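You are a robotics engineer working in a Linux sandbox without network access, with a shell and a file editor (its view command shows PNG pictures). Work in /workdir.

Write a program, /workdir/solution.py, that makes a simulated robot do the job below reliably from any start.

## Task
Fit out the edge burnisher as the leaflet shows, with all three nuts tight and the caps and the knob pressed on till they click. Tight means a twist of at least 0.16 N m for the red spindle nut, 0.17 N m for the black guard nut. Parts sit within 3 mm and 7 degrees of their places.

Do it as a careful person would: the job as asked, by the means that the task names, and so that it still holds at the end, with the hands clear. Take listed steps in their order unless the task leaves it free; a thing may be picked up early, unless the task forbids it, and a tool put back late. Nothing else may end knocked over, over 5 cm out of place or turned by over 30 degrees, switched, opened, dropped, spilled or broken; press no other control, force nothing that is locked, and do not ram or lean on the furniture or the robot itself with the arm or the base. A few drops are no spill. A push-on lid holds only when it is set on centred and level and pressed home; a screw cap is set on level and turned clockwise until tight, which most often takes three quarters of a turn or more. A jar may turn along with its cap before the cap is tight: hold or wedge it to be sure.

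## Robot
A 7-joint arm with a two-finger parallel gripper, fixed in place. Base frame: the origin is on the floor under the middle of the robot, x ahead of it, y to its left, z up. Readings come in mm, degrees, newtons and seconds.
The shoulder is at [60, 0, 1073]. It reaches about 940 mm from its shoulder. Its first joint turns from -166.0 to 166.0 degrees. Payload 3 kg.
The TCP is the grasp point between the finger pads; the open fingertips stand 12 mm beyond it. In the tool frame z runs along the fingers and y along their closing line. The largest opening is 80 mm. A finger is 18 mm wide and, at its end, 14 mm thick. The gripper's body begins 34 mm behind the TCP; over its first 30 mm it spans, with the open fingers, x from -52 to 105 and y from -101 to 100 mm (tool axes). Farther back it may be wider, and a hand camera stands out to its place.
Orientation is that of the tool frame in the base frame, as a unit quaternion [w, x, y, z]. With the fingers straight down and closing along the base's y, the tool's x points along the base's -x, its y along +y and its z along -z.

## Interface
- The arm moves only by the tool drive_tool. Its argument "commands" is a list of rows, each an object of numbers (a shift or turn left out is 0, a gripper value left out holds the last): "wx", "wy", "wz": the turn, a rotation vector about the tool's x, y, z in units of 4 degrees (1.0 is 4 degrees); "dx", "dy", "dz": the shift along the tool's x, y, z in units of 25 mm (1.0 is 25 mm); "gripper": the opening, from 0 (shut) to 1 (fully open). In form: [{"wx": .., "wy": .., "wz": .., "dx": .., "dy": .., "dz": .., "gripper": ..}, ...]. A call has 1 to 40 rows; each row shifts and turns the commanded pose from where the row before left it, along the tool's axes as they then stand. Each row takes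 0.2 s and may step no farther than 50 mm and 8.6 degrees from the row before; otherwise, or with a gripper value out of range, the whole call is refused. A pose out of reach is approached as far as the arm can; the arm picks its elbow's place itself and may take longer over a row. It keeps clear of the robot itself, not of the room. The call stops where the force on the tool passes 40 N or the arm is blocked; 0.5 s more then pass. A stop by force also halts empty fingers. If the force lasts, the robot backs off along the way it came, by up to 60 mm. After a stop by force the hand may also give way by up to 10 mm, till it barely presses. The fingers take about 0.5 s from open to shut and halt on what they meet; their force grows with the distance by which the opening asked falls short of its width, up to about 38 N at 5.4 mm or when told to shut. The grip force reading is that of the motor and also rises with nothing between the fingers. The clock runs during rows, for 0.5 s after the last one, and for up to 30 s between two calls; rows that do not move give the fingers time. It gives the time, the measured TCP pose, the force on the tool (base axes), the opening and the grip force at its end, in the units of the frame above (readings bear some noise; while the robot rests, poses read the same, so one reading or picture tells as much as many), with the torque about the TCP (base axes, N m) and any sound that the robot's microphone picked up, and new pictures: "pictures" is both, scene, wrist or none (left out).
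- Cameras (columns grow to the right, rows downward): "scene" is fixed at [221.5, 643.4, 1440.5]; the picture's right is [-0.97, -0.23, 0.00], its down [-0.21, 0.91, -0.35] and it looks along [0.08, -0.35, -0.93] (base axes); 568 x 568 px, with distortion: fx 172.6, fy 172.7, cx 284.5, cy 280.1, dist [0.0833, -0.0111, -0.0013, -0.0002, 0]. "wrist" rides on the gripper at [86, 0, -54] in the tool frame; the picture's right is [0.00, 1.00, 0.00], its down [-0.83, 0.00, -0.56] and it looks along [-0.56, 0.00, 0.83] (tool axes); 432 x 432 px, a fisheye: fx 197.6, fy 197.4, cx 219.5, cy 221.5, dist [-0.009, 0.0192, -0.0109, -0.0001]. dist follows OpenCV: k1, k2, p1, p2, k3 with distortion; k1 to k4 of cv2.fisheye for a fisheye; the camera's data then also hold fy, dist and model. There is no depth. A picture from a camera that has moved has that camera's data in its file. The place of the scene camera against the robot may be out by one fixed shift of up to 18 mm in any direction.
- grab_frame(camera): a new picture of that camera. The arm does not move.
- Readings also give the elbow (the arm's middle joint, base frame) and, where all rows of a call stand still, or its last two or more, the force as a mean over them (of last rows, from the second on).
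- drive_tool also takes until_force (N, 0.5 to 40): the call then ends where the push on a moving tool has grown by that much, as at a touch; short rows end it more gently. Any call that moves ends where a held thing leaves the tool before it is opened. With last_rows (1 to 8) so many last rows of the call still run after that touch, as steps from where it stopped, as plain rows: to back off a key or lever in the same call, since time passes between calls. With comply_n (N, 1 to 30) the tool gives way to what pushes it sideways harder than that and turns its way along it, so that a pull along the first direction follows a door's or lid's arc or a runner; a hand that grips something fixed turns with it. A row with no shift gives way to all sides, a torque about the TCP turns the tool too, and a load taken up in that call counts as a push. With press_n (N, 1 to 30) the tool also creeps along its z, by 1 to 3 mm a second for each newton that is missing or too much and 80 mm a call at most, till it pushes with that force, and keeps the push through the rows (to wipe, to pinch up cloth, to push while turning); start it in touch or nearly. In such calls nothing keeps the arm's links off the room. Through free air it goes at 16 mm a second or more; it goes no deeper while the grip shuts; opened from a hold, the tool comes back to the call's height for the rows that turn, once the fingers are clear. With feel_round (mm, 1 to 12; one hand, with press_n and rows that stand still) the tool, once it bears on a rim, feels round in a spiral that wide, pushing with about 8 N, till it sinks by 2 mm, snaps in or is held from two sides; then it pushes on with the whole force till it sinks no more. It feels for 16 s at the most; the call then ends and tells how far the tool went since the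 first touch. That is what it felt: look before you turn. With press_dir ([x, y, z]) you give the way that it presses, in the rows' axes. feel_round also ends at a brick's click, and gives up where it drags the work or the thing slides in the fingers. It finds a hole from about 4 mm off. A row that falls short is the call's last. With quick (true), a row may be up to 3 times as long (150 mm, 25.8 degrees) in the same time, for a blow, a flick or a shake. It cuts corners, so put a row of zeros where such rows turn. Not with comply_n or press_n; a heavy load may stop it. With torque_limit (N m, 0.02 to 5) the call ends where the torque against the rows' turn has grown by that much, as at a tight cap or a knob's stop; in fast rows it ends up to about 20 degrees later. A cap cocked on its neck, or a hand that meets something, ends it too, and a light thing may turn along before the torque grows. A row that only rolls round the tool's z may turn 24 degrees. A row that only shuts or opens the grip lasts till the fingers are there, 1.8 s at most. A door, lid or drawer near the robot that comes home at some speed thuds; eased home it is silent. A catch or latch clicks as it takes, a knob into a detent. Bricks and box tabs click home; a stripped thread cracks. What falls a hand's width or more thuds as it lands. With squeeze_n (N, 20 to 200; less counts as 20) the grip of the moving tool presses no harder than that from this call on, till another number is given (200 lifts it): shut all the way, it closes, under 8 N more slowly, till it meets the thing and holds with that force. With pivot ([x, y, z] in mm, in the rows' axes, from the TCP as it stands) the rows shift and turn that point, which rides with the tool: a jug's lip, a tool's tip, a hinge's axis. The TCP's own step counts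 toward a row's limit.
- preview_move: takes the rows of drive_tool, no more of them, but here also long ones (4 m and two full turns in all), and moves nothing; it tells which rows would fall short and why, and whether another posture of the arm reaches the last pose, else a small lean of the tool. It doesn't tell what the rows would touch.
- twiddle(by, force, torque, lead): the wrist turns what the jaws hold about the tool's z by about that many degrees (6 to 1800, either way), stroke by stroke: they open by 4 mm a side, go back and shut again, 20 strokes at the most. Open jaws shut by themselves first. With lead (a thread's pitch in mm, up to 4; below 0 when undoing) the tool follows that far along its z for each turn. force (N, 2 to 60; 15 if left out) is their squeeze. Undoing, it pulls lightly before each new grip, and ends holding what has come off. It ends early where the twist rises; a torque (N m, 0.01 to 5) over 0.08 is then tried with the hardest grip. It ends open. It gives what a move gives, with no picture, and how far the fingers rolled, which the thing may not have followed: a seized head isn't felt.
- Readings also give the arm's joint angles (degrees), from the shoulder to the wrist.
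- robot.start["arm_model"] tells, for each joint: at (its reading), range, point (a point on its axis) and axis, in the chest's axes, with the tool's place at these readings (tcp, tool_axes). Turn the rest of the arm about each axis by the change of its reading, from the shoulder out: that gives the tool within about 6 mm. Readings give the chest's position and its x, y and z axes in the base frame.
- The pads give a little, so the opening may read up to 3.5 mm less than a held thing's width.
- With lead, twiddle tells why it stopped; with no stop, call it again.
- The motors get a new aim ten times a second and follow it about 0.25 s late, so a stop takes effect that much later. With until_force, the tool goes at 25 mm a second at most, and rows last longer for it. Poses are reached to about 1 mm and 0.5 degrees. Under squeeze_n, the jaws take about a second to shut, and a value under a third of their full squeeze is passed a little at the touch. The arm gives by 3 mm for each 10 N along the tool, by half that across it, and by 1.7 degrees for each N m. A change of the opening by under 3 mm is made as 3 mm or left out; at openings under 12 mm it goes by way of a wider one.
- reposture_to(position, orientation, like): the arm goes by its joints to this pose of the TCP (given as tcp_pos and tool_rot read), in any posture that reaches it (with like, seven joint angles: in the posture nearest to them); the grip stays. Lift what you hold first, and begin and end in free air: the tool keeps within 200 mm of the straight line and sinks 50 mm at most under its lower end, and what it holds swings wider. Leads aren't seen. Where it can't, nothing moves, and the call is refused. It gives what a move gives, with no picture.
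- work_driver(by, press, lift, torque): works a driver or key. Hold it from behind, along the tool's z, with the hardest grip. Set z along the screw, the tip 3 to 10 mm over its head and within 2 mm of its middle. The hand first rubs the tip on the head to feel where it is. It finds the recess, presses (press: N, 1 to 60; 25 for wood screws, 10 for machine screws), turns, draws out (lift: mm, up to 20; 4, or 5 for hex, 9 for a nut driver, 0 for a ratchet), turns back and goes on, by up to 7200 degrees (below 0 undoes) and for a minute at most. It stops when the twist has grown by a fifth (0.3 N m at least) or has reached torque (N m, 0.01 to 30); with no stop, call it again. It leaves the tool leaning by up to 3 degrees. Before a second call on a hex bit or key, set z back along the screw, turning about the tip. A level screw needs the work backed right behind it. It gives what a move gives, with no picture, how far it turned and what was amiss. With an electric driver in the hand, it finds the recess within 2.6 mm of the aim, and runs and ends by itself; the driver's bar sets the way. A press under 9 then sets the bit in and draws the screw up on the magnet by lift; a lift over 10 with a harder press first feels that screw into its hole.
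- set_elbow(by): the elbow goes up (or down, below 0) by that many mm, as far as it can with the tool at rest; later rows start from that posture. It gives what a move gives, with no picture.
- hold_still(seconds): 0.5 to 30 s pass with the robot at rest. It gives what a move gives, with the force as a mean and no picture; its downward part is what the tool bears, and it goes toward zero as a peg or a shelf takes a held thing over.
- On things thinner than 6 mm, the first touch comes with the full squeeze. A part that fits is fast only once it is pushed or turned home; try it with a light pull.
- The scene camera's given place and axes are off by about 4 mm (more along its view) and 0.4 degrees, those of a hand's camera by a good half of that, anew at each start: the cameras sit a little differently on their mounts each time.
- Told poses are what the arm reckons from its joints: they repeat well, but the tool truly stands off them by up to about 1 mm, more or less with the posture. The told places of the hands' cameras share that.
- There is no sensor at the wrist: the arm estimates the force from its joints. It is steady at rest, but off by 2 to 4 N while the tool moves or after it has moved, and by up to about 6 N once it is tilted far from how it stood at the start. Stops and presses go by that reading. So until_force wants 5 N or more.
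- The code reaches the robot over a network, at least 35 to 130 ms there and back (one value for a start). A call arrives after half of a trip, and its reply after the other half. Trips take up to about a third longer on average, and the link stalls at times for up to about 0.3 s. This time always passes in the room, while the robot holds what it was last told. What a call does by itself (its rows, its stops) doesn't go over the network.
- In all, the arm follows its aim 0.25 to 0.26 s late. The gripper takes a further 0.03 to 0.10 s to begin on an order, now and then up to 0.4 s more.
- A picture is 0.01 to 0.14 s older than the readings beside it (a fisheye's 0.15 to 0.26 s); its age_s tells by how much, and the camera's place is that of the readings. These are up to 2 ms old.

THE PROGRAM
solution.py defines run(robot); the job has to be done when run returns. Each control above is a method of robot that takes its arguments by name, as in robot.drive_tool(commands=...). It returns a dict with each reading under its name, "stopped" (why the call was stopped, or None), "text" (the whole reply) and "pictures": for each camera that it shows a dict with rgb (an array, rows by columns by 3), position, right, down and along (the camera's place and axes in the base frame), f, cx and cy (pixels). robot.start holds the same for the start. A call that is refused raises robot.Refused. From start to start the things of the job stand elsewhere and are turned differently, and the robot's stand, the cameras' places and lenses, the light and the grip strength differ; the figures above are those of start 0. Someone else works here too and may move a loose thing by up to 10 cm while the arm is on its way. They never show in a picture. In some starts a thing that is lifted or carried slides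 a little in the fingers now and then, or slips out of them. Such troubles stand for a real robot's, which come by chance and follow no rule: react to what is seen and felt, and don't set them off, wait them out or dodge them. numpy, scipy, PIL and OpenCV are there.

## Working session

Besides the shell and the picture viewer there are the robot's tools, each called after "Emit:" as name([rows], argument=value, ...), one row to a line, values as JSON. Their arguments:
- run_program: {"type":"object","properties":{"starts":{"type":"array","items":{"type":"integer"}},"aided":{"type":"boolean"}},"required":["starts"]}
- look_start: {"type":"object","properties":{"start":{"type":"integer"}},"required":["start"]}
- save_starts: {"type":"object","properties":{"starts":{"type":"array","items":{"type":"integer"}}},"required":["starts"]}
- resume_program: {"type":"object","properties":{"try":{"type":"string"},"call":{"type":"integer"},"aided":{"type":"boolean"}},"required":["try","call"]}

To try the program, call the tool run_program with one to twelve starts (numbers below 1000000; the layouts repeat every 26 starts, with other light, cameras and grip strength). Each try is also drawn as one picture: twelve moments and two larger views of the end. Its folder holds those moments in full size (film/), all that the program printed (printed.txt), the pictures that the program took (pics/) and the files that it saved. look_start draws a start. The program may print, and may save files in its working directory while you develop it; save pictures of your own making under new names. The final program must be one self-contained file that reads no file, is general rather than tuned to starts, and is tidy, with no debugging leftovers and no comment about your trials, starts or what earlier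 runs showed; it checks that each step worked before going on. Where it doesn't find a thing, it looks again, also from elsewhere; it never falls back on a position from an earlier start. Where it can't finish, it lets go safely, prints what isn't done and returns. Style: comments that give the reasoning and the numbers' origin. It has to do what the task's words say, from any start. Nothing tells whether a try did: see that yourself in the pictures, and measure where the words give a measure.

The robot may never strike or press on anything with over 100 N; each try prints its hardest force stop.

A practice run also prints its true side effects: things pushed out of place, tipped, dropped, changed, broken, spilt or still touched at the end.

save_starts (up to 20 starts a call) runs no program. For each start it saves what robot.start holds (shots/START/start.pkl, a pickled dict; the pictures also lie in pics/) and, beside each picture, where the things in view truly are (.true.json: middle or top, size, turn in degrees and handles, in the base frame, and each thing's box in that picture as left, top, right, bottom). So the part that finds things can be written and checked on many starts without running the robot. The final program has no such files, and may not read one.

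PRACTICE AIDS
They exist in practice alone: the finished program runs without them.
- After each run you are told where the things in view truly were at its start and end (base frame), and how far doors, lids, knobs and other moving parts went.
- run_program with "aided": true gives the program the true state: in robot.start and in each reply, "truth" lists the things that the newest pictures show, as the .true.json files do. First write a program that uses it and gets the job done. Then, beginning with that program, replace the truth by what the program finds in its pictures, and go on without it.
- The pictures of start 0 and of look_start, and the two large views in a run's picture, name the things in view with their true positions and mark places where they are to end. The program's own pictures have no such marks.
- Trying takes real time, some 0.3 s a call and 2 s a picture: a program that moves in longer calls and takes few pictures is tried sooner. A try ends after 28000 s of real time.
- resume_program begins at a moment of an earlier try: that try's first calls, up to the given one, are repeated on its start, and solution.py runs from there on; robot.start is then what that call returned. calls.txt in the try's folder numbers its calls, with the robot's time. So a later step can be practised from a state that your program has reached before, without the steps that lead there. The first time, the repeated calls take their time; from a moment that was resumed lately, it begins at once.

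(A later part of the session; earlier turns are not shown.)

```bash
cd /workdir; cat src/g_job.py
```

```text
# ---------------------------------------------------------------- the job

# The leaflet's steps. Heights are those of the part's foot above the burnisher's top: where it first
# meets its seat, how low the hand takes it, and where it ends.
Step = namedtuple("Step", "kind spot entry low home")
STEPS = ([Step(PAN, (0, -44.5), -51, -51, -52)]
         + [Step(kind, SPINDLE, 108, max(home, 67), home)
            for kind, home in ((COLLAR, 0), (FELT, 10), (SPACER, 26), (DARK, 36), (PALE, 58), (FLANGE, 80))]
         + [Step(RED_NUT, SPINDLE, 108, 97, 89), Step(GUARD, (0, STUDS[0][1]), 18, 0, 0)]
         + [Step(NUT, stud, 18, 10, 3.3) for stud in STUDS]
         + [Step(AXLE, hole, 0, -19, -19) for hole in AXLE_HOLES]
         + [Step(SPOOL, hole, 47, 8, 8) for hole in AXLE_HOLES]
         + [Step(CAP, hole, 47, 40, 40) for hole in AXLE_HOLES]
         + [Step(KNOB, SHAFT, 11, 0.5, 0.5), Step(SOCKET, RECESS, 0, -20, -20), Step(WAX, RECESS, 16, -16, -16)])
PAN_START, PAN_STOP = (0, -127), (0, -63)                                   # just short of the slot, and nearly in
LANE = Kind("lane", [box(-50, 50, -190, -71, -60, 0)])                      # what the pan sweeps on its way in
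LEANS = (0, 12, -12, 22, -22, 30, -30, 38, -38, 46, 55)
Plan = namedtuple("Plan", "score grip lean pick place")


class Job:
    def __init__(self, robot):
        self.arm = Arm(robot)
        self.bench = Bench(self.arm)
        self.mount = np.zeros(6)
        self.burnisher = None
        self.wanted = list(KIT)             # kinds that are not on the burnisher yet
        self.held = self.plan = None        # the part in the hand, in the hand's frame, and how it is held
        self.placed = False                 # whether the present step's part has been left on its seat

    def look(self):
        return self.arm.picture().remount(self.mount)

    # ---- getting about

    def travel(self, p, axes, opening=None):
        """Up, across at the lowest height that clears everything by a good margin, and down."""
        arm, load = self.arm, None
        if self.held:
            x, y, a, b, r, low, high = self.held.kind.solids.T
            corners = (x - a - r).min(), (x + a + r).max(), (y - b - r).min(), (y + b + r).max(), 0, high.max()
            load = self.held.world(skin(*corners, 12)) @ hand_axes(0, self.plan.lean)
        legs = self.route(p, axes, max(arm.width, opening or 0), load)
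        arm.follow(legs[0])
        arm.straighten()
        arm.follow(legs[0][-1:] + legs[1], opening=opening, rest=True)

    def route(self, p, axes, opening, load):
        """Far out and close in, the wrist has little room to turn, so the turns are made at a middling
        distance, and with the hand upright if a leaning one would run out of reach or flip the wrist."""
        arm, routes = self.arm, []
        a, d = arm.polar(arm.p, arm.axes), arm.polar(p, axes)
        for low, high in (([400, -270, -90], [700, 270, 90]), ([450, -100, 0], [620, 190, 0])):
            b, c = a.copy(), d.copy()
            for stop in (b, c):
                stop[[1, 3, 4]] = np.clip(stop[[1, 3, 4]], low, high)
            for z in np.arange(max(a[2], d[2]), max(a[2] + 1, 1120), 15):
                legs = [arm.arc([np.r_[s[:2], z, s[3:]] for s in stops]) for stops in ((a, b, c), (c, d))]
                legs[0][:0] = [(at_height(arm.p, z), arm.axes)] * 2
                ps, turns = map(np.array, zip(*legs[0], *legs[1]))
                if self.bench.clearance(ps, turns, opening, self.bench.things, load).min() > 32:
                    _, _, q, room = arm.posture(ps, turns)
                    ease = min(room.min() - min(room[0], room[-1], 8), 30 - abs(np.diff(q, axis=0)).max())
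                    routes.append((ease, [legs[0], legs[1] + legs[1][-1:] + [(p, axes)]]))
                    break
            if routes and routes[-1][0] > -1:
                break
        if not routes:
            raise Trouble("there is no free way")
        if len(routes) > 1 or routes[0][0] <= -1: log('route', [r[0] for r in routes], a, d)
        return max(routes, key=lambda route: route[0])[1]

    # ---- finding things

    def find_burnisher(self):
        """Looks from where the arm is, then all along the bench, until it sees the burnisher from above.
        Its outline, seen with the hand turned in five ways, also shows how the camera sits on its mount."""
        arm, start = self.arm, bearing(self.arm.p - self.arm.shoulder)
        for turn in (None, 0, 45, -45, 90, -90):
            if turn is not None:
                self.travel(*arm.from_polar(np.clip(start + turn, -150, 150), 520, 1080, 0, 0))
            guess = find_burnisher(self.look())
            if not guess:
                continue
            out = bearing(guess.p - arm.shoulder)
            self.travel(at_height(guess.p - 30 * heading(out), 1050), hand_axes(out))
            views = [self.look()]
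            guess = find_burnisher(views[0])
            if guess and guess.refit(views, 9) > 0.3:
                break
        else:
            raise Trouble("the burnisher is not in sight")
        for yaw in (-100, -30, 40, 110, 180):
            self.travel(at_height(guess.p, 945), hand_axes(out + yaw))
            views.append(self.look())
        self.burnisher = guess
        self.bench.fixed = [guess]
        self.calibrate(views, (8, 6, 4, 2.5))
        return views

    def calibrate(self, views, reaches):
        result, _ = fit(views, BURNISHER.outline, self.burnisher.pose, [10, 10, 0, 3, 0, 0], reaches, self.mount)
        self.burnisher.pose, self.mount = result[:6], result[6:]
        for view in views:
            view.remount(self.mount)

    def survey(self, views=(), shift=0):
        """Looks over the whole bench, from two rows of places, and finds all loose things anew."""
        arm, first, views = self.arm, self.bench.spots is None, list(views)
        for y, xs in ((-130, (0, 220, 440)), (130, (440, 220, 0, -220, -440)), (-130, (-440, -220))):
            for x in xs:
                out = at_height(self.burnisher.world([x + shift, y, 0]) - arm.shoulder, 0)
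                p = at_height(arm.shoulder + unit(out) * np.clip(flat(out), 380, 740), 980)
                self.travel(p, hand_axes(self.burnisher.yaw + 90), 80.0)
                views.append(self.look())
        if first:
            self.calibrate(views, (4, 2.5, 1.5, 1.5))
        survey = Survey(views, self.burnisher)
        if first:
            self.bench.spots = survey.spots()
            self.bench.fixed += filter(None, [survey.leaflet()])
        self.bench.identify(survey, self.wanted)

    def find(self, kind):
        for shift in (None, 80, -80):
            if shift:
                self.survey(shift=shift)
            parts = [thing for thing in self.bench.loose if thing.kind is kind]
            if parts:
                return min(parts, key=lambda part: flat(part.p - self.arm.shoulder))
        raise Trouble(f"no {kind.name} is in sight")

    # ---- planning

    def seat(self, step, z, spot=None):
        return Thing(step.kind, self.burnisher.world([*(spot or step.spot), z]), self.burnisher.yaw)

    def best_plan(self, part, way, grips, things):
        """The best way to hold a part both where it is and along `way`. The lean has to be the same at
        both ends, and so has the direction unless the part is round."""
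        best, things = Plan(-1, *[None] * 4), [t for t in things if t is not part]
        for lean in LEANS:
            for grip in grips:
                if best.score >= 18.5 - 0.1 * abs(lean):
                    return best
                picks = self.bench.poses([part], grip, lean, things)
                places = self.bench.poses(way, grip, lean, things) if way else picks
                if part.kind.round:
                    picks, places = ([max(poses, key=lambda q: q.score - 0.005 * abs(self.arm.polar(q.p, q.axes)[3] - 45))]
                                     for poses in (picks, places))
                for pick, place in zip(picks, places):
                    score = min(pick.score, place.score)
                    if score > 0 and max(score - 0.1 * abs(lean), 0.1) > best.score:
                        best = Plan(max(score - 0.1 * abs(lean), 0.1), grip, lean, pick, place)
        return best

    def free_spots(self, part):
        """Poses on open bench for a part, the roomiest and nearest first."""
        spots, kind = self.bench.spots, part.kind
        things = [t for t in self.bench.things if t is not part] + [Thing(LANE, self.burnisher.p, self.burnisher.yaw)]
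        room = np.min([gaps(t.local(spots), t.kind.solids)[0].min(1) for t in things], 0) - kind.radius
        reach = np.hypot(*(spots - self.arm.shoulder)[:, :2].T)
        merit = np.minimum(room, 60) - 0.02 * np.linalg.norm(spots - part.p, axis=1) - 0.3 * np.maximum(abs(reach - 540) - 130, 0)
        merit[room < 15] = -np.inf
        for _ in range(8):
            best = spots[np.argmax(merit)]
            if merit.max() > -np.inf:
                yield from (Thing(kind, best, part.yaw + turn) for turn in ((0,) if kind.round else (0, 45, -45, 90, -90, 135, -135, 180)))
            merit[np.linalg.norm(spots - best, axis=1) < 70] = -np.inf

    def make_plan(self, part, way, grips, busy=()):
        """A plan, after moving any loose parts that stand in the way; None if that does not help."""
        bench, busy = self.bench, [part, *busy]
        for _ in range(4):
            plan = self.best_plan(part, way, grips, bench.things)
            if plan.score > 0:
                return plan
            movable = [t for t in bench.loose if t.kind.grips and t not in busy]
            plan = self.best_plan(part, way, grips, [t for t in bench.things if t not in movable])
            if plan.score < 0:
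                break
            self.move_aside(min(movable, key=lambda t: min(
                bench.clearance(q.p[None], q.axes[None], opening_for(plan.grip), [t])[0] for q in plan[3:])), busy=busy)
        return None

    def move_aside(self, part, onward=None, busy=()):
        """Sets a part down on open bench; with `onward`, somewhere that it can be fitted from."""
        if self.make_plan(part, [], part.kind.grips, busy):
            for spot in self.free_spots(part):
                others = [t for t in self.bench.things if t is not part]
                if onward and self.best_plan(spot, onward, part.kind.grips[:1], others).score < 0:
                    continue
                plan = self.best_plan(part, [spot], part.kind.grips, others)
                if plan.score > 0:
                    self.pick(part, plan)
                    return self.set_down(spot)
        raise Trouble(f"the hand cannot get at the {part.kind.name}")

    # ---- handling

    def hand_frame(self):
        """A frame that rides with the hand and is level while the hand keeps its lean."""
        p, axes = self.arm.measured()
        return p, axes @ hand_axes(0, self.plan.lean).T

    def foot(self):
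        """Where the held part's foot is."""
        origin, frame = self.hand_frame()
        return origin + frame @ self.held.p

    def hand_for(self, goal):
        """The tool's pose that puts the held part at `goal`, and the part's foot in the tool's frame."""
        level, yaw = hand_axes(0, self.plan.lean), yaw_and_lean(self.plan.place.axes)[0]
        frame = rotz(yaw + self.held.yaw if goal.kind.round else goal.yaw) @ turned(self.held.pose).T
        return goal.p - frame @ self.held.p, frame @ level, self.held.p @ level

    def grips(self, grip):
        """The pads give, so the opening reads a little under the width."""
        return -3.5 < self.arm.width - grip.width < 2.5

    def pick(self, part, plan):
        arm, kind, grip, axes = self.arm, part.kind, plan.grip, plan.pick.axes
        # First look along the fingers' direction, from above any loose thing, if the arm can get there.
        over = at_height(plan.pick.p, max(TABLE + 115, plan.pick.p[2] + 45))
        sight = part.p - axes[:, 2] * (over[2] + 54 - part.p[2]) / -axes[2, 2] - axes @ [86, 0, -54]
        tries = [q + rise * UP for rise in (0, 30, 60, 100) for q in (at_height(sight, over[2]), over)]
        self.travel(next((q for q in tries if arm.posture(q, axes)[3] > 2 and self.bench.clearance(
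            q[None], axes[None], opening_for(grip), self.bench.things)[0] > 20), tries[-1]), axes, opening_for(grip))
        views, before = [self.look()], part.pose.copy()
        share = part.refit(views, 6)
        log('look', kind.name, 'share', share, 'colour', part.off_colour(views), 'moved', part.pose - before, views=views, thing=part)
        if share < 0.12 or part.off_colour(views) > 3:
            self.bench.refuted.append(part)
            raise Trouble(f"the {kind.name} is not where it was")
        p = part.world([grip.x, grip.y, grip.tips + fingertip(plan.lean)])
        axes = rotz(part.yaw - before[3]) @ axes
        # It may be moved at the last moment, so look again just before the fingers go down, and then once
        # more between them, which gives its height against the hand as well.
        self.travel(at_height(p, over[2] - 15), axes)
        arm.go(at_height(p, min(arm.p[2], part.p[2] + kind.height + fingertip(plan.lean) + 45)), step=10, rest=True)
        views.append(self.look())
        share = copy.copy(part).refit(views[1:], 0)
        log('near', share, part.off_colour(views[1:]), views=views[1:], thing=part)
        if share < 0.06:
            raise Trouble(f"the {kind.name} has been moved")
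        if arm.touch(p - arm.p, step=5):
            raise Trouble(f"the hand met something over the {kind.name}")
        views.append(self.look())
        share = part.refit(views, 0, (1, 1, 0.7, 1, 0, 0))
        arm.pinch(grip.width, kind.squeeze)
        log('grip', share, 'z', part.p[2], 'w', arm.width, 'lean', plan.lean, 'score', plan.pick.score, plan.place.score, views=views[2:], thing=part)
        if not self.grips(grip):
            self.bench.refuted.append(part)
            raise Trouble(f"the fingers did not close on the {kind.name}")
        self.bench.loose.remove(part)
        self.plan = plan
        origin, frame = self.hand_frame()
        self.held = Thing(kind, (part.p - origin) @ frame, part.yaw - bearing(frame[:, 0]))
        # The closing fingers centre the part and square it up.
        self.held.pose[3] = self.held.yaw if kind.round else 90 * round(self.held.yaw / 90)
        self.held.pose[5] = Rotation.align_vectors([frame[2]], [UP])[0].as_rotvec(degrees=True)[1]
        self.held.pose[1] -= self.held.world([grip.x, grip.y, grip.tips])[1]
        arm.go(arm.p + 25 * UP, step=10)

    def check_held(self, view):
        """Finds the part in the hand anew. If it has slid, it has done so downward."""
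        held, view = self.held, view.seen_from(*self.hand_frame())
        if not self.grips(self.plan.grip):
            raise Trouble(f"the {held.kind.name} has slipped")
        before = held.pose.copy()
        slide = held.stray(view, np.arange(-12, -1, 0.5)[:, None] * UP) if held.kind is not PAN else np.zeros(3)
        held.pose[:3] += slide
        share = held.refit([view], 0, (0.3, 0.5, 0.3, 0.5, 0.3, 0.3))
        log('check', share, 'SLID' * int(slide.any()), 'moved', held.pose - before, 'w', self.arm.width, views=[view], thing=held)
        if -slide[2] > (held.kind.height - self.plan.grip.tips) / 2:
            raise Trouble(f"the {held.kind.name} has slid too far in the fingers")

    def let_go(self):
        self.arm.jaws(opening_for(self.plan.grip))
        self.held = None

    def set_down(self, spot):
        arm = self.arm
        p, axes, _ = self.hand_for(spot)
        self.travel(p + 25 * UP, axes)
        hit = arm.touch(-28 * UP, 5, 1.5)
        log('set', hit, self.foot())
        if not self.grips(self.plan.grip):
            raise Trouble(f"the {spot.kind.name} has slipped")
        spot.pose[:2] = self.foot()[:2]
        self.let_go()
        arm.go(arm.p + 40 * UP, step=15)
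        self.bench.loose.append(spot)
        return spot

    def put_back(self):
        """Sets down what the hand holds, in the grip that it has."""
        held, plan = Thing(self.held.kind, self.foot(), bearing(self.hand_frame()[1][:, 0]) + self.held.yaw), self.plan
        grip = plan.grip if held.kind.round else plan.grip._replace(yaws=[-self.held.yaw])
        for spot in self.free_spots(held):
            place = max(self.bench.poses([spot], grip, plan.lean, self.bench.things), key=lambda pose: pose.score)
            if place.score > 0:
                self.plan = plan._replace(place=place)
                return self.set_down(spot)
        raise Trouble(f"there is no room to set the {held.kind.name} down")

    # ---- fitting

    def burnisher_in(self, view):
        """The burnisher as it appears from here: the arm's own small errors then drop out."""
        here = copy.copy(self.burnisher)
        here.refit([view], 0, (1, 1, 0.7, 0.15, 0, 0))
        return here

    def line_up(self, step, z, spot=None):
        """Takes the held part to a height over its seat, by a picture that shows both it and the burnisher."""
        self.travel(*self.hand_for(self.seat(step, z + 10, spot))[:2])
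        view = self.look()
        self.check_held(view)
        here = self.burnisher_in(view)
        log('deck', self.burnisher.local(here.p), here.yaw - self.burnisher.yaw)
        self.arm.settle(*self.hand_for(Thing(step.kind, here.world([*(spot or step.spot), z]), here.yaw)))
        return here

    def insert(self, step):
        """Lowers the held part onto its seat, and feels for the seat if it lands on the rim."""
        arm = self.arm
        for _ in range(2):
            here = self.line_up(step, step.entry + 3)
            log('aim', here.local(self.foot()) - [*step.spot, 0])
            for feel in (False, True):
                if feel:
                    arm.press(10, feel_round=4)
                    log('felt', here.local(self.foot()) - [*step.spot, 0])
                hit = arm.touch(min(step.low - 0.5 - here.local(self.foot())[2], -0.5) * UP)
                log('down', hit, here.local(self.foot()) - [*step.spot, 0], 'F', arm.reply['contact_force'])
                if not self.grips(self.plan.grip):
                    raise Trouble(f"the {step.kind.name} has slipped")
                if here.local(self.foot())[2] < max(step.entry - 4, step.low + 5):
                    return
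            arm.go(arm.p + 10 * UP)
        raise Trouble(f"the {step.kind.name} does not go on")

    def slide_pan(self, step):
        """Slides the pan nearly in and then pushes it home by the end of its handle: that way
        even a leaning hand stays off the housing."""
        arm = self.arm
        here = self.line_up(step, step.entry, PAN_START)
        way = heading(here.yaw + 90)
        hit = arm.touch((PAN_STOP[1] - here.local(self.foot())[1]) * way, step=3)
        log('slid', hit, here.local(self.foot()), 'F', arm.reply['contact_force'])
        if hit or not self.grips(self.plan.grip):
            arm.go(arm.p + (PAN_START[1] - here.local(self.foot())[1]) * way, step=10)
            raise Trouble("the pan does not go in")
        self.let_go()
        arm.go(arm.p - 22 * way, step=10)
        arm.jaws(0)
        start = arm.p       # 6 mm from the handle, less with a lean, and the pan has 18 mm to go
        for force in (7, 15):
            hit = arm.touch(start + 33 * way - arm.p, force)
            log('pushed', hit, (arm.p - start) @ way, 'lean', self.plan.lean)
        home = hit and (arm.p - start) @ way > 19
        arm.go(arm.p - 8 * way)
        if not home:
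            raise Trouble("the pan does not go home")

    def release(self, step):
        """The hand cannot follow a part far down the spindle, so it feels whether the part has slid on
        by itself. One that has stuck is lifted a little, which squares it up, and let go again."""
        arm, grip = self.arm, self.plan.grip
        fall = self.burnisher.local(self.foot())[2] - step.home
        self.let_go()
        for _ in range(4):
            if fall < step.kind.height - grip.tips + 4:
                return
            arm.jaws(grip.width - 7)
            stuck = self.grips(grip)
            if stuck:
                log('STUCK')
                arm.go(arm.p + 2 * UP)
            arm.jaws(opening_for(grip))
            if not stuck:
                return
        raise Trouble(f"the {step.kind.name} is stuck on the spindle")

    def press_home(self, step):
        """Pushes on its top with the fingertips shut: between the pads it would slide before it clicks."""
        arm, kind = self.arm, step.kind
        grip = kind.grips[0]._replace(tips=kind.height + 2, width=0)
        plan = self.best_plan(self.seat(step, step.home), [], [grip], self.bench.things)
        if plan.score < 0:
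            raise Trouble(f"there is no room to press the {kind.name} on")
        p, axes = plan.pick.p - at_height(plan.pick.axes @ [9 * np.sign(plan.lean), 0, 12], 0), plan.pick.axes
        self.travel(p + 20 * UP, axes, 40.0)
        p = p + self.burnisher_in(self.look()).world([*step.spot, 0]) - self.seat(step, 0).p
        arm.jaws(0)
        arm.settle(p + 6 * UP, axes, np.zeros(3))
        arm.touch(-10 * UP, step=1)
        for force in (15, 22, 30, 30):
            if not self.clicked():
                arm.press(force)
                log('press', force, 'lean', plan.lean, 'z', arm.p[2] - p[2], arm.sounds, 'F', arm.reply['contact_force'])
        arm.go(arm.p + 30 * UP, step=10, opening=40.0, rest=True)
        if not self.clicked():
            raise Trouble(f"the {kind.name} does not click")

    def clicked(self):
        return any("snap" in sound or "click" in sound for sound in self.arm.sounds)

    def tighten_red(self, step):
        arm, grip = self.arm, RED_NUT.grips[0]
        pose = max(self.bench.poses([self.seat(step, step.low)], grip, 0, self.bench.fixed),
                   key=lambda q: -abs(arm.polar(q.p, q.axes)[3] - 45))
        self.travel(pose.p + 25 * UP, pose.axes, opening_for(grip))
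        arm.settle(pose.p + 2 * UP, pose.axes, np.zeros(3))
        for _ in range(6):
            reply = arm.note(arm.robot.twiddle(by=720, force=20, torque=0.25, lead=2))
            arm.adopt()
            log('twiddle', arm.p[2], reply['stopped'], reply['fingers rolled'])
            if reply["stopped"]:
                break
        arm.go(arm.p + 30 * UP, step=15, rest=True)
        if "rose to the torque" not in (reply["stopped"] or ""):
            raise Trouble("the spindle nut does not come tight")

    def tighten_black(self, step):
        """The guard and the wheels leave the hand no room to spin, so it leans away from them and turns
        the nut in strokes about the stud. It is down after nearly seven turns. The torque reading wanders
        by up to 0.2 N m, so it counts as tight once the twist has grown by 0.35 N m in three strokes running;
        each stroke starts with open fingers, which puts the joints' friction into the baseline."""
        arm, grip = self.arm, NUT.grips[0]._replace(yaws=range(0, 360, 5))
        strokes = []
        for lean in (-25, -20, -15, 20, 25, 30, 35):
            poses = self.bench.poses([self.seat(step, step.home)], grip, lean, self.bench.things)
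            for i in range(len(poses)):
                run = next(n for n in range(25) if n == 24 or poses[(i - n) % len(poses)].score < 7)
                strokes.append((run, [poses[(i - n) % len(poses)] for n in range(run)]))
        count, poses = max(strokes, key=lambda stroke: stroke[0])
        log('stroke', count * 5 - 5, yaw_and_lean(poses[0].axes))
        if count < 7:
            raise Trouble("there is no room to turn the guard nut")
        self.travel(poses[0].p + 25 * UP, poses[0].axes, opening_for(grip))
        p = poses[0].p + self.burnisher_in(self.look()).world([*step.spot, 0]) - self.seat(step, 0).p
        if arm.touch(p + 0.5 * UP - arm.p):
            raise Trouble("the hand met something over the guard nut")
        turn, done, tight = 5 * (count - 1), 0, 0
        while tight < 3 and done < 13 * 360:
            axes = poses[0].axes
            arm.follow([(p + 0.5 * UP, axes), (p + 0.5 * UP, axes), (p, rotz(-4) @ axes)])
            arm.pinch(grip.width, 200)
            if not self.grips(grip):
                raise Trouble("the fingers did not close on the guard nut")
            if done > 6 * 360:
                tight = tight + 1 if arm.wind(p, rotz(-min(40, turn)) @ axes, 0.35) else 0
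            arm.follow([(p, rotz(-turn) @ axes)])
            arm.jaws(opening_for(grip) - 3)
            done += turn - 4
        log('turns', done / 360)
        arm.go(arm.p + 25 * UP, step=15, rest=True)
        if tight < 3:
            raise Trouble("the guard nut does not come tight")

    def way(self, step):
        """The lowest poses that the hand takes a part to."""
        return [self.seat(step, step.low, spot) for spot in ((PAN_START, PAN_STOP) if step.kind is PAN else (None,))]

    def make_room(self, steps):
        """Moves the parts that would be out of the hand's reach once the steps before theirs are done."""
        bench, built = self.bench, []
        for step in steps:
            for part in [t for t in bench.loose if t.kind is step.kind]:
                now, then = (self.best_plan(part, [], part.kind.grips, bench.fixed + more).score for more in ([], built))
                if then < min(7, now - 1):
                    self.move_aside(part, self.way(step))
            built.append(self.seat(step, step.home))

    def place(self, step):
        arm, bench, kind, way = self.arm, self.bench, step.kind, self.way(step)
        if kind is PAN:
            lane = Thing(LANE, self.burnisher.p, self.burnisher.yaw)
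            for thing in list(bench.loose):
                if thing.kind is not PAN and lane.overlaps(thing):
                    self.move_aside(thing)
        part = self.find(kind)
        plan = self.make_plan(part, way, kind.grips[:1])
        if not plan:
            part = self.move_aside(part, way)
            plan = self.make_plan(part, way, kind.grips[:1])
        if not plan:
            raise Trouble(f"there is no room to fit the {kind.name}")
        self.pick(part, plan)
        arm.sounds.clear()
        if kind is PAN:
            self.slide_pan(step)
        else:
            self.insert(step)
            self.release(step)
        self.placed = True
        self.wanted.remove(kind)
        arm.go(arm.p + 30 * UP, step=15, rest=True)

    def finish(self, step):
        kind = step.kind
        if kind is RED_NUT:
            self.tighten_red(step)
        elif kind is NUT:
            self.tighten_black(step)
        elif kind in (CAP, KNOB) and not self.clicked():
            self.press_home(step)
        view, part = self.look(), self.seat(step, step.home)
        rise = part.stray(view, np.arange(5, max(step.entry - step.home, 5) + 2, 0.5)[:, None] * UP)
        log('height', rise[2], copy.copy(part).refit([view], 0, (0.5, 0.5, 1, 0.2, 0, 0)), part.off_colour([view]), views=[view], thing=part)

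    def recover(self, trouble):
        arm = self.arm
        if isinstance(trouble, OutOfReach):
            arm.untangle()
        if self.held:
            arm.jaws(0)
        if self.held and arm.width > 1.5:
            arm.go(arm.p + 15 * UP, step=15)
            self.put_back()
            return
        self.held = None
        arm.jaws(min(80, max(arm.opening, arm.width + 10)))
        arm.go(arm.p + 30 * UP, step=15)
        if not self.placed:
            self.survey()
            log('resurvey', [k.name for k in Counter(self.wanted) - Counter(t.kind for t in self.bench.loose)] or '')

    def run(self):
        self.survey(self.find_burnisher())
        log('found', len(self.bench.loose), 'mount', self.mount)
        for i, step in enumerate(STEPS):
            self.placed = False
            for attempt in range(5):
                try:
                    log('==', step.kind.name)
                    if attempt:
                        self.recover(last)
                    if not self.placed:
                        if attempt or not i:
                            self.make_room(STEPS[i:])
                        self.place(step)
                    self.finish(step)
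                    break
                except Trouble as trouble:
                    last = trouble
                    log(f"TROUBLE {step.kind.name}: {trouble}", 'at', self.arm.p, yaw_and_lean(self.arm.axes), self.arm.reply['joint angles'])
            else:
                return print("gave up", step.kind.name)
            self.bench.fixed.append(self.seat(step, step.home))
        self.arm.go(at_height(self.arm.p, 1000))
```

```bash
cd /workdir; cat src/t_dev.py; cat dev/build.sh; grep -E "TROUBLE|STOPPED|wind|turns|press|STUCK|route|pushed|thud|resurvey" runs/033_start29/log.txt runs/033_start26/log.txt | cut -c1-260
```

```text
import pickle, traceback, os
SEEN = []; TRUTH = []; JOB = None; NPIC = 0; CALLS = 0; STEP = ''
def fmt(a):
    if isinstance(a, (np.ndarray, list, tuple)) and len(a) and not isinstance(a[0], str): return '[' + ' '.join(f'{float(v):.2f}'.rstrip('0').rstrip('.') for v in a) + ']'
    return f'{a:.2f}' if isinstance(a, (float, np.floating)) else str(a)
def log(*a, views=(), thing=None):
    global NPIC
    tag = ''
    for v in views[:1]:
        pickle.dump(dict(rgb=v.rgb, width=v.width, p=v.p, axes=v.axes, f=v.f, centre=v.centre, k=v.k, kind=thing.kind.name, pose=thing.pose.copy(), tag=a[0], truth=TRUTH, tcp=JOB.arm.measured()), open(f'p{NPIC:03d}.pkl', 'wb')); tag = f'p{NPIC:03d}'; NPIC += 1
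        key = {'spindle nut': 'spindle nut', 'guard': 'yellow', 'axle cap': ' cap', 'dark wheel': 'dark', 'pale wheel': 'pale', 'burnisher': 'zzz'}.get(thing.kind.name, thing.kind.name)
        at = JOB.arm.measured()[0]; c = sorted((np.linalg.norm(t[1] - at), t[1]) for t in TRUTH if key in t[0] and t[1])
        if c:
            mid = thing.world([0, 0, thing.kind.height / 2])
            if a[0] in ('held', 'check', 'carried'): o, fr = JOB.hand_frame(); mid = o + fr @ mid
            a = a + ('ERR', np.round(mid - c[0][1], 1))
    if a[0] == 'found': pickle.dump(dict(fixed=[t.pose for t in JOB.bench.fixed], loose=[(t.kind.name, t.pose.copy()) for t in JOB.bench.loose], spots=JOB.bench.spots, shoulder=JOB.arm.shoulder), open('world.pkl', 'wb'))
    LOG.write(f"{JOB.arm.reply['time']:.0f} c{CALLS} {tag} " + ' '.join(map(fmt, a)) + '\n'); LOG.flush()
class Spy:
    def __init__(s, robot): s.r = robot
    def __getattr__(s, n):
        f = getattr(s.r, n)
        if n in ('start', 'Refused'): return f
        def call(**k):
            global CALLS
            CALLS += 1; r = f(**k)
            if r.get('truth'): TRUTH[:] = [(t['name'], t.get('centre'), t.get('yaw'), t.get('size')) for t in r['truth']]
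            for t in r.get('truth') or []:
                c = t.get('centre')
                if c and not any(n_ == t['name'] and np.linalg.norm(np.subtract(c, c_)) < 3.5 for n_, c_ in SEEN):
                    first = sum(n_ == t['name'] for n_, c_ in SEEN) < (2 if any(w in t['name'] for w in ('guide', 'cap', 'guard nut')) else 1)
                    SEEN.append((t['name'], c))
                    if not first and np.linalg.norm(np.subtract(c, JOB.arm.measured()[0])) > 110: log('NEW', t['name'], c, t.get('size'), 'tcp', JOB.arm.measured()[0].round())
            if r.get('stopped') and 'as much as was asked' not in r['stopped']: log('STOPPED', n, r['stopped'][:200])
            for l in r['text'].split('\n'):
                if l.startswith('heard'): log(l)
            if n == 'twiddle' or 'feel_round' in k: log('TEXT', ' | '.join(l for l in r['text'].split('\n') if not l.startswith(('tool_rot', 'joint', 'elbow', 'chest', 'time')))[:600])
            return r
        return call
def run(robot):
    global JOB, LOG
    LOG = open('log.txt', 'w'); JOB = Job(Spy(robot))
    try: JOB.run()
    except Exception: print(traceback.format_exc()[-300:]); log(traceback.format_exc())
cd /workdir; cat src/[a-s]_*.py src/t_dev.py > solution.py; python3 -c "import solution"
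runs/033_start29/log.txt:182 c97  pushed True 24.36 lean 12
runs/033_start29/log.txt:184 c98  pushed True 24.36 lean 12
runs/033_start29/log.txt:352 c208  route [-8.13 13.1] [9.6 602.46 930.26 40.46 -0.32] [40.8 707.25 855 179.26 38]
runs/033_start29/log.txt:374 c221  route [-14.18 15] [40.66 873.58 782.3 179.45 38.05] [9.64 602.57 937.72 40.41 38.09]
runs/033_start29/log.txt:625 c286  STOPPED twiddle the twist at the wrist rose to the torque asked for
runs/033_start29/log.txt:958 c428  STOPPED drive_tool stopped in row 4: the force on the tool passed its limit at 40 N (the readings are from after the stop); the commanded pose is now the measured one
runs/033_start29/log.txt:960 c428  TROUBLE guard nut: stopped in row 4: the force on the tool passed its limit at 40 N (the readings are from after the stop) at [703.8 30.5 816.9] [-107.86 34.62] [-8.7 37.1 6.9 107.7 52 38.4 61.7]
runs/033_start29/log.txt:1190 c515  STOPPED drive_tool stopped in row 4: the force on the tool passed its limit at 40 N (the readings are from after the stop); the commanded pose is now the measured one
runs/033_start29/log.txt:1191 c515  TROUBLE guard nut: stopped in row 4: the force on the tool passed its limit at 40 N (the readings are from after the stop) at [704.1 31.9 816.3] [-108.39 34.38] [-16.2 37.9 15.5 108.5 45.2 34.8 66]
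runs/033_start29/log.txt:1387 c590  STOPPED drive_tool stopped in row 4: the force on the tool passed its limit at 40 N (the readings are from after the stop); the commanded pose is now the measured one
runs/033_start29/log.txt:1388 c590  TROUBLE guard nut: stopped in row 4: the force on the tool passed its limit at 40 N (the readings are from after the stop) at [703.4 31.6 815.8] [-103.52 34.39] [-18 38.8 16.8 107.2 41.3 37.3 64.5]
runs/033_start29/log.txt:1635 c683  STOPPED drive_tool stopped in row 3: the torque grew by the amount asked; the commanded pose is now the measured one
runs/033_start29/log.txt:1636 c683  wind stopped in row 3: the torque grew by the amount asked; the c
runs/033_start29/log.txt:1647 c688  STOPPED drive_tool stopped in row 7: the torque grew by the amount asked; the commanded pose is now the measured one
runs/033_start29/log.txt:1649 c688  wind stopped in row 7: the torque grew by the amount asked; the c
runs/033_start29/log.txt:1660 c693  STOPPED drive_tool stopped in row 3: the torque grew by the amount asked; the commanded pose is now the measured one
runs/033_start29/log.txt:1661 c693  wind stopped in row 3: the torque grew by the amount asked; the c
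runs/033_start29/log.txt:1666 c695  turns 7.07
runs/033_start29/log.txt:1894 c790  STOPPED drive_tool stopped in row 11: the force on the tool passed its limit at 40 N (the readings are from after the stop); the commanded pose is now the measured one
runs/033_start29/log.txt:1897 c790  TROUBLE guard nut: stopped in row 11: the force on the tool passed its limit at 40 N (the readings are from after the stop) at [702.3 168.4 815.3] [87.74 30.25] [20.7 46.7 0.6 87 -31.6 63.3 -47.8]
runs/033_start29/log.txt:1955 c815  STOPPED drive_tool stopped in row 11: the force on the tool passed its limit at 206 N (the readings are from after the stop); the commanded pose is now the measured one
runs/033_start29/log.txt:1958 c815  TROUBLE guard nut: stopped in row 11: the force on the tool passed its limit at 206 N (the readings are from after the stop) at [708.8 180.2 833.1] [52.5 28.68] [19.7 55.2 0.2 66.8 -15.2 83.1 -27.5]
runs/033_start29/log.txt:2157 c890  STOPPED drive_tool stopped in row 13: the force on the tool passed its limit at 43 N (the readings are from after the stop); the commanded pose is now the measured one
runs/033_start29/log.txt:2160 c890  TROUBLE guard nut: stopped in row 13: the force on the tool passed its limit at 43 N (the readings are from after the stop) at [701.8 170 815.5] [-259.23 30.05] [20.1 43.7 1.2 93.3 -37.9 55.5 -54.4]
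runs/033_start29/log.txt:2406 c983  STOPPED drive_tool stopped in row 14: the torque grew by the amount asked; the commanded pose is now the measured one
runs/033_start29/log.txt:2410 c983  wind stopped in row 14: the torque grew by the amount asked; the 
runs/033_start29/log.txt:2420 c988  STOPPED drive_tool stopped in row 15: the torque grew by the amount asked; the commanded pose is now the measured one
runs/033_start29/log.txt:2425 c988  wind stopped in row 15: the torque grew by the amount asked; the 
runs/033_start29/log.txt:2439 c993  wind None
runs/033_start29/log.txt:2449 c998  STOPPED drive_tool stopped in row 15: the torque grew by the amount asked; the commanded pose is now the measured one
runs/033_start29/log.txt:2453 c998  wind stopped in row 15: the torque grew by the amount asked; the 
runs/033_start29/log.txt:2464 c1003  STOPPED drive_tool stopped in row 17: the torque grew by the amount asked; the commanded pose is now the measured one
runs/033_start29/log.txt:2468 c1003  wind stopped in row 17: the torque grew by the amount asked; the 
runs/033_start29/log.txt:2478 c1008  STOPPED drive_tool stopped in row 2: the torque grew by the amount asked; the commanded pose is now the measured one
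runs/033_start29/log.txt:2479 c1008  wind stopped in row 2: the torque grew by the amount asked; the c
runs/033_start29/log.txt:2484 c1010  turns 7.95
runs/033_start29/log.txt:2516 c1035  STOPPED drive_tool stopped in row 10: it sank and bears again, or is held from two sides; the commanded pose is now the measured one
runs/033_start29/log.txt:2674 c1136  press 15 lean 0 z -0.08 [] F [-3.6 -1.1 15.1]
runs/033_start29/log.txt:2676 c1137  press 22 lean 0 z -1.38 ['heard: snap'] F [-3.9 -0.7 20.4]
runs/033_start29/log.txt:2729 c1175  press 15 lean 0 z -0.47 [] F [-4.2 -0.6 14.8]
runs/033_start29/log.txt:2732 c1176  press 22 lean 0 z -1.47 ['heard: snap'] F [-4.7 -1.5 21.9]
runs/033_start29/log.txt:2779 c1209  press 15 lean 0 z -1.32 [] F [-8.7 0.4 16.5]
runs/033_start29/log.txt:2782 c1210  press 22 lean 0 z -2.32 ['heard: snap'] F [-10.7 1 21.2]
runs/033_start26/log.txt:270 c143  pushed True 23.78 lean 0
runs/033_start26/log.txt:272 c144  pushed True 23.85 lean 0
runs/033_start26/log.txt:709 c331  STOPPED twiddle the twist at the wrist rose to the torque asked for
runs/033_start26/log.txt:990 c464  STOPPED drive_tool stopped in row 3: the force on the tool passed its limit at 40 N (the readings are from after the stop); the commanded pose is now the measured one
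runs/033_start26/log.txt:991 c464  TROUBLE guard nut: stopped in row 3: the force on the tool passed its limit at 40 N (the readings are from after the stop) at [617.3 447.8 816.5] [-242.29 -24.73] [21.1 49.1 16.6 87.3 17.5 44.5 -98.1]
runs/033_start26/log.txt:1160 c541  STOPPED drive_tool stopped in row 4: the force on the tool passed its limit at 48 N (the readings are from after the stop); the commanded pose is now the measured one
runs/033_start26/log.txt:1162 c541  TROUBLE guard nut: stopped in row 4: the force on the tool passed its limit at 48 N (the readings are from after the stop) at [618.1 446.8 814.7] [-235.36 -24.84] [20.7 50.7 17 84.4 15.7 48.7 -103.4]
runs/033_start26/log.txt:1335 c618  STOPPED drive_tool stopped in row 4: the force on the tool passed its limit at 44 N (the readings are from after the stop); the commanded pose is now the measured one
runs/033_start26/log.txt:1337 c618  TROUBLE guard nut: stopped in row 4: the force on the tool passed its limit at 44 N (the readings are from after the stop) at [617.6 446.9 815] [-235.56 -24.58] [21.2 50.6 16.5 84.2 15.8 49.1 -103.1]
runs/033_start26/log.txt:1511 c695  STOPPED drive_tool stopped in row 4: the force on the tool passed its limit at 40 N (the readings are from after the stop); the commanded pose is now the measured one
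runs/033_start26/log.txt:1512 c695  TROUBLE guard nut: stopped in row 4: the force on the tool passed its limit at 40 N (the readings are from after the stop) at [617.4 447.2 814.9] [-236.81 -24.69] [21 50.4 16.7 84.9 16.1 48 -102.3]
runs/033_start26/log.txt:1726 c788  STOPPED drive_tool stopped in row 4: the force on the tool passed its limit at 49 N (the readings are from after the stop); the commanded pose is now the measured one
runs/033_start26/log.txt:1727 c788  TROUBLE guard nut: stopped in row 4: the force on the tool passed its limit at 49 N (the readings are from after the stop) at [618 446.8 814.8] [-239.16 -24.55] [18.4 50.5 19.9 86.1 12.9 46 -98.3]
```

```bash
cd /workdir; cat src/a_geo.py src/d_parts.py
```

```text
import copy
import math
from collections import Counter, namedtuple
from contextlib import suppress
from functools import cached_property

import cv2
import numpy as np
from scipy import ndimage
from scipy.spatial.transform import Rotation

UP = np.array([0.0, 0.0, 1.0])
TABLE = 740.0           # height of the bench top
DECK = 800.0            # height of the burnisher's top face


class Trouble(Exception):
    """A step did not go as planned; the caller may look again and retry."""


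class OutOfReach(Trouble):
    """The arm fell short of a pose."""


# ---------------------------------------------------------------- geometry

def rotz(deg):
    c, s = math.cos(math.radians(deg)), math.sin(math.radians(deg))
    return np.array([[c, -s, 0], [s, c, 0], [0, 0, 1]])


def roty(deg):
    c, s = math.cos(math.radians(deg)), math.sin(math.radians(deg))
    return np.array([[c, 0, s], [0, 1, 0], [-s, 0, c]])


def heading(deg):
    return rotz(deg)[:, 0]


def bearing(v):
    return math.degrees(math.atan2(v[1], v[0]))


def wrap(deg, middle=0.0):
    return (deg - middle + 180) % 360 - 180 + middle


def unit(v):
    return v / (np.linalg.norm(v, axis=-1, keepdims=True) + 1e-9)


def dot(a, b):
    return (a * b).sum(-1)


def flat(v):
    return math.hypot(v[0], v[1])


def at_height(p, z):
    return np.array([p[0], p[1], z], float)


def hand_axes(yaw, lean=0.0):
    """Fingers down and closing level, the camera looking toward `yaw`.
    A positive lean lifts the camera and points the fingers to its side."""
    return rotz(yaw) @ np.diag([-1.0, 1.0, -1.0]) @ roty(lean)


def yaw_and_lean(axes):
    yaw = bearing(axes[:, 1]) - 90
    return yaw, math.degrees(math.atan2(-axes[:, 2] @ heading(yaw), -axes[2, 2]))


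def fingertip(lean):
    """How far the lowest corner of a finger hangs under the TCP."""
    return 12 * math.cos(math.radians(lean)) + 9.5 * abs(math.sin(math.radians(lean)))


# ---------------------------------------------------------------- the things
# A shape is a few upright solids, each x, y, half length, half width, radius, bottom, top.
# The sizes were measured in close-up pictures from several sides.

def tier(radius, low, high, x=0.0, y=0.0):
    return [x, y, 0, 0, radius, low, high]


def box(x0, x1, y0, y1, low, high):
    return [(x0 + x1) / 2, (y0 + y1) / 2, (x1 - x0) / 2, (y1 - y0) / 2, 0, low, high]


def gaps(points, solids):
    """How far points lie beside, below and above each solid."""
    x, y, a, b, radius, low, high = solids.T
    dx, dy, z = abs(points[..., :1] - x) - a, abs(points[..., 1:2] - y) - b, points[..., 2:]
    return np.hypot(np.maximum(dx, 0), np.maximum(dy, 0)) + np.minimum(np.maximum(dx, dy), 0) - radius, low - z, z - high


# A way to hold a part: where the TCP goes in its frame, how high the fingertips stay above its foot,
# the directions that the camera may look in, and the width between the pads.
Grip = namedtuple("Grip", "x y tips yaws width")


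class Kind:
    """What the parts of one kind share. `colour` is on the scale of View.colours."""

    def __init__(self, name, solids, holes=(), colour=None, grips=(), squeeze=200):
        self.name, self.solids, self.holes = name, np.array(solids, float), holes
        self.colour, self.grips, self.squeeze = colour, grips, squeeze
        self.height = self.solids[:, 6].max()
        self.radius = max(math.hypot(abs(x) + a, abs(y) + b) + r for x, y, a, b, r, _, _ in solids)
        self.round = not self.solids[:, :4].any()

    def hides(self, points, eye):
        """Which points the shape hides from `eye`."""
        rays = points[:, None] + unit(eye - points)[:, None] * np.arange(1, 2 * max(self.radius, self.height), 1.5)[:, None]
        return (np.max(gaps(rays, self.solids), 0) < -0.1).any((1, 2))

    def outline(self, eye):
        shape = [circle(*hole, 12) for hole in self.holes]
        for x, y, a, b, radius, low, high in self.solids:
            if radius:
                n = 24 if radius > 6 else 12
                shape += [circle(x, y, low, radius, n), circle(x, y, high, radius, n),
                          flanks(eye, x, y, low, high, radius, math.ceil((high - low) / 5))]
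                continue
            corners = [np.array([x + i * a, y + j * b, 0]) for i, j in ((1, 1), (-1, 1), (-1, -1), (1, -1))]
            for c, d in zip(corners, corners[1:] + corners[:1]):
                shape += [line(c + z * UP, d + z * UP, math.ceil(flat(d - c) / 7)) for z in (low, high)]
                shape += [line(c + low * UP, c + high * UP, math.ceil((high - low) / 7))]
        shape = np.vstack(shape)
        joints = (np.max(gaps(shape[:, :3], self.solids), 0) < 0.1).sum(1) > 1
        return shape[~self.hides(shape[:, :3], eye) & ~joints]

    @cached_property
    def core(self):
        """Points well inside the shape, whose picture shows its colour from any side."""
        points = np.random.default_rng(0).uniform([-self.radius] * 2 + [0], [self.radius] * 2 + [self.height], (4000, 3))
        return points[np.max(gaps(points, self.solids), 0).min(1) < -1][:80]


def turned_part(name, tiers, bore, tips, colour, **more):
    width = 2 * max(radius for radius, _, high in tiers if high > tips)
    return Kind(name, [tier(*t) for t in tiers], [(0, 0, tiers[-1][2], bore)] if bore else [], colour,
                [Grip(0, 0, tips, range(0, 360, 10), width)], **more)


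# Tall parts are held high, so that the fingers stay above whatever they go into.
COLLAR = turned_part("drive collar", [(17.8, 0, 9.6)], 5.0, 1.5, (-0.12, 0.18, 0.25))
FELT = turned_part("felt wheel", [(27.9, 0, 15.8)], 4.9, 2, (-0.09, 0.12, 0.6))
SPACER = turned_part("spacer", [(11.6, 0, 9.6)], 5.0, 1.5, (0.12, -0.57, 0.0))
DARK = turned_part("dark wheel", [(26.5, 0, 22)], 5.1, 2, (0.22, 0.0, -0.5))
PALE = turned_part("pale wheel", [(22.8, 0, 21.7)], 4.9, 2, (0.11, -0.2, 0.2))
FLANGE = turned_part("top flange", [(15.9, 0, 8.8)], 5.4, 1.5, (-0.1, 0.18, -0.55))
RED_NUT = turned_part("spindle nut", [(8, 0, 4.5), (14.5, 4.5, 15.2)], 3.7, 3, (0.97, 0.07, -0.6))
NUT = turned_part("guard nut", [(7, 0, 5), (11.9, 5, 15)], 2.6, 3, (-0.1, 0.18, -0.55))
AXLE = turned_part("guide axle", [(3, 0, 19), (9, 19, 27), (3.5, 27, 66)], 0, 38, (-0.09, 0.14, -0.05))
SPOOL = turned_part("guide spool", [(12.8, 0, 31.8)], 3.7, 14, (-0.09, 0.11, 0.4))
CAP = turned_part("axle cap", [(7.8, 0, 9.5), (5.2, 9.5, 13.2)], 0, 2.5, (-0.3, 0.86, -0.45))
KNOB = turned_part("speed knob", [(13, 0, 17.2)], 0, 3.5, (-0.13, 0.2, 0.05))
SOCKET = turned_part("wax socket", [(13.8, 0, 36)], 11, 22, (0.22, -0.76, -0.45))
WAX = turned_part("wax stick", [(10.2, 0, 51.6)], 0, 34.5, (0.26, -0.82, 0.0), squeeze=20)

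# These two are fitted in their first grip; the others only serve to bring them within better reach.
PAN = Kind("dust pan", [box(-35.2, 35.2, -26.5, 52, 0, 3), box(-35.2, -32, -26.5, 52, 0, 30),
                        box(32, 35.2, -26.5, 52, 0, 30), box(-35.2, 35.2, 48.8, 52, 0, 30),
                        box(-35.2, 35.2, -26.5, -23.3, 0, 30), box(-40, 40, -29.5, -26.5, 0, 34), box(-11.6, 11.6, -50.7, -29.5, 9, 27)],
           colour=(-0.11, 0.17, 0.15),
           grips=[Grip(0, -44, 12, (90, 270), 23.3), Grip(0, -37, 12, (0, 180), 27.5), Grip(0, 50.4, 14, (0, 180), 3.2),
                  Grip(33.6, 12, 14, (90, 270), 3.2), Grip(-33.6, 12, 14, (90, 270), 3.2)])
GUARD = Kind("guard", [box(-85, 85, -15, 15, 0, 3.3), box(-27, 27, -2.5, 1.5, 3, 92),
                       box(-27, -24, -15, -2.5, 3, 92), box(24, 27, -15, -2.5, 3, 92)],
             [(-68, 0, 3.3, 3.4), (68, 0, 3.3, 3.4)], (0.11, -1.3, 0.05),
             [Grip(0, -6, 68, (90, 270), 54)] + [Grip(x, -0.5, 80, (0, 180), 4) for x in (0, 9, -9)])
BLOCK = Kind("block", [box(-45, 45, -20, 20, 0, 26)], [(-27, 0, 26, 4.4), (27, 0, 26, 4.4)], (0.04, -0.14, 0.25))
KIT = [PAN, COLLAR, FELT, SPACER, DARK, PALE, FLANGE, RED_NUT, GUARD, NUT, NUT, AXLE, AXLE, SPOOL, SPOOL, CAP, CAP,
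       KNOB, SOCKET, WAX]

# The leaflet leans back by 30 degrees from its foot, here as a flight of steps.
LEAFLET = Kind("leaflet", [box(-215, 215, 0.577 * (z - 20), 200, 0, z) for z in range(20, 300, 20)])

# In the burnisher's frame the origin is the middle of its top; x runs to the right and y to the back.
SPINDLE, RECESS, SHAFT = (0, 2.5), (-124, -1), (124, -1)
STUDS, AXLE_HOLES = [(68, 52.4), (-68, 52.4)], [(75, -45), (-75, -45)]


class Housing(Kind):
    def outline(self, eye):
        """Only the crisp edges: the rim of the top, its three holes and the spindle."""
        return np.vstack([line([-147, y, 0], [147, y, 0], 40) for y in (71, -71)]
                         + [line([x, -68, 0], [x, 68, 0], 20) for x in (150, -150)]
                         + [circle(*hole, 0, 3.3, 12) for hole in AXLE_HOLES]
                         + [circle(*RECESS, 0, 14), flanks(eye, *SPINDLE, 8, 84, 4.9, 12)])


BURNISHER = Housing("burnisher", [box(-150, 150, -71, 71, -60, 0), box(-172, 172, -14, 14, -60, -50),     # with lugs
                                  box(75, 97, 71, 112, -60, -25),                                         # the lead
                                  tier(5, 0, 108, *SPINDLE), tier(3, 0, 11, *SHAFT)]
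                    + [tier(3, 0, 18, *stud) for stud in STUDS])


class Thing:
    """Something of a kind at a pose: x, y, z of its foot, yaw, and two tilts."""

    def __init__(self, kind, p, yaw=0.0):
        self.kind, self.pose = kind, np.array([*p, yaw, 0, 0], float)

    @property
    def p(self):
        return self.pose[:3]

    @property
    def yaw(self):
        return self.pose[3]

    def world(self, points):
        return np.asarray(points, float) @ turned(self.pose).T + self.p

    def local(self, points):
        return (points - self.p) @ turned(self.pose)

    def overlaps(self, other):
        return np.max(gaps(self.local(other.world(other.kind.core)), self.kind.solids), 0).min() < 0

    def refit(self, views, span, leeway=(1, 1, 0, 1, 0, 0)):
        """Slides it by up to `span` onto its edges in the views; returns the share of them that was found."""
        pixel = np.linalg.norm(views[0].p - self.p) / views[0].f[0]
        for reach, step in ((span, 1.5 * pixel), (pixel, pixel / 2)) if span else ():
            shifts = step * np.arange(-round(reach / step), round(reach / step) + 1)
            yaws = [0] if self.kind.round else np.degrees(shifts / self.kind.radius)
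            poses = self.pose + np.stack(np.meshgrid(shifts, shifts, 0, yaws, 0, 0), -1).reshape(-1, 6)
            self.pose = poses[np.argmax(contrast(views, self.kind.outline, self.pose, poses))]
        self.pose, share = fit(views, self.kind.outline, self.pose, np.multiply(leeway, [1, 1, 1, not self.kind.round, 1, 1]))
        return share

    def stray(self, view, shifts):
        """The shift that fits a picture best, if that is half as good again as staying put; else zero."""
        shifts = np.vstack([np.zeros(3), shifts])
        scores = contrast([view], self.kind.outline, self.pose, self.pose + np.pad(shifts, ((0, 0), (0, 3))))
        return shifts[np.argmax(scores)] * (scores.max() > 1.5 * scores[0])

    def colour(self, views):
        return np.median([np.median(v.sample(v.colours, v.project(self.world(self.kind.core))), 0) for v in views], 0)

    def off_colour(self, views):
        """How far its colour is from its kind's; up to 1 is usual. Strong tints vary more, as does brightness."""
        usual = np.array(self.kind.colour)
        spread = 0.07 + 0.22 * math.hypot(*usual[:2])
        return np.linalg.norm((self.colour(views) - usual) / [spread, spread, 0.5])
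```

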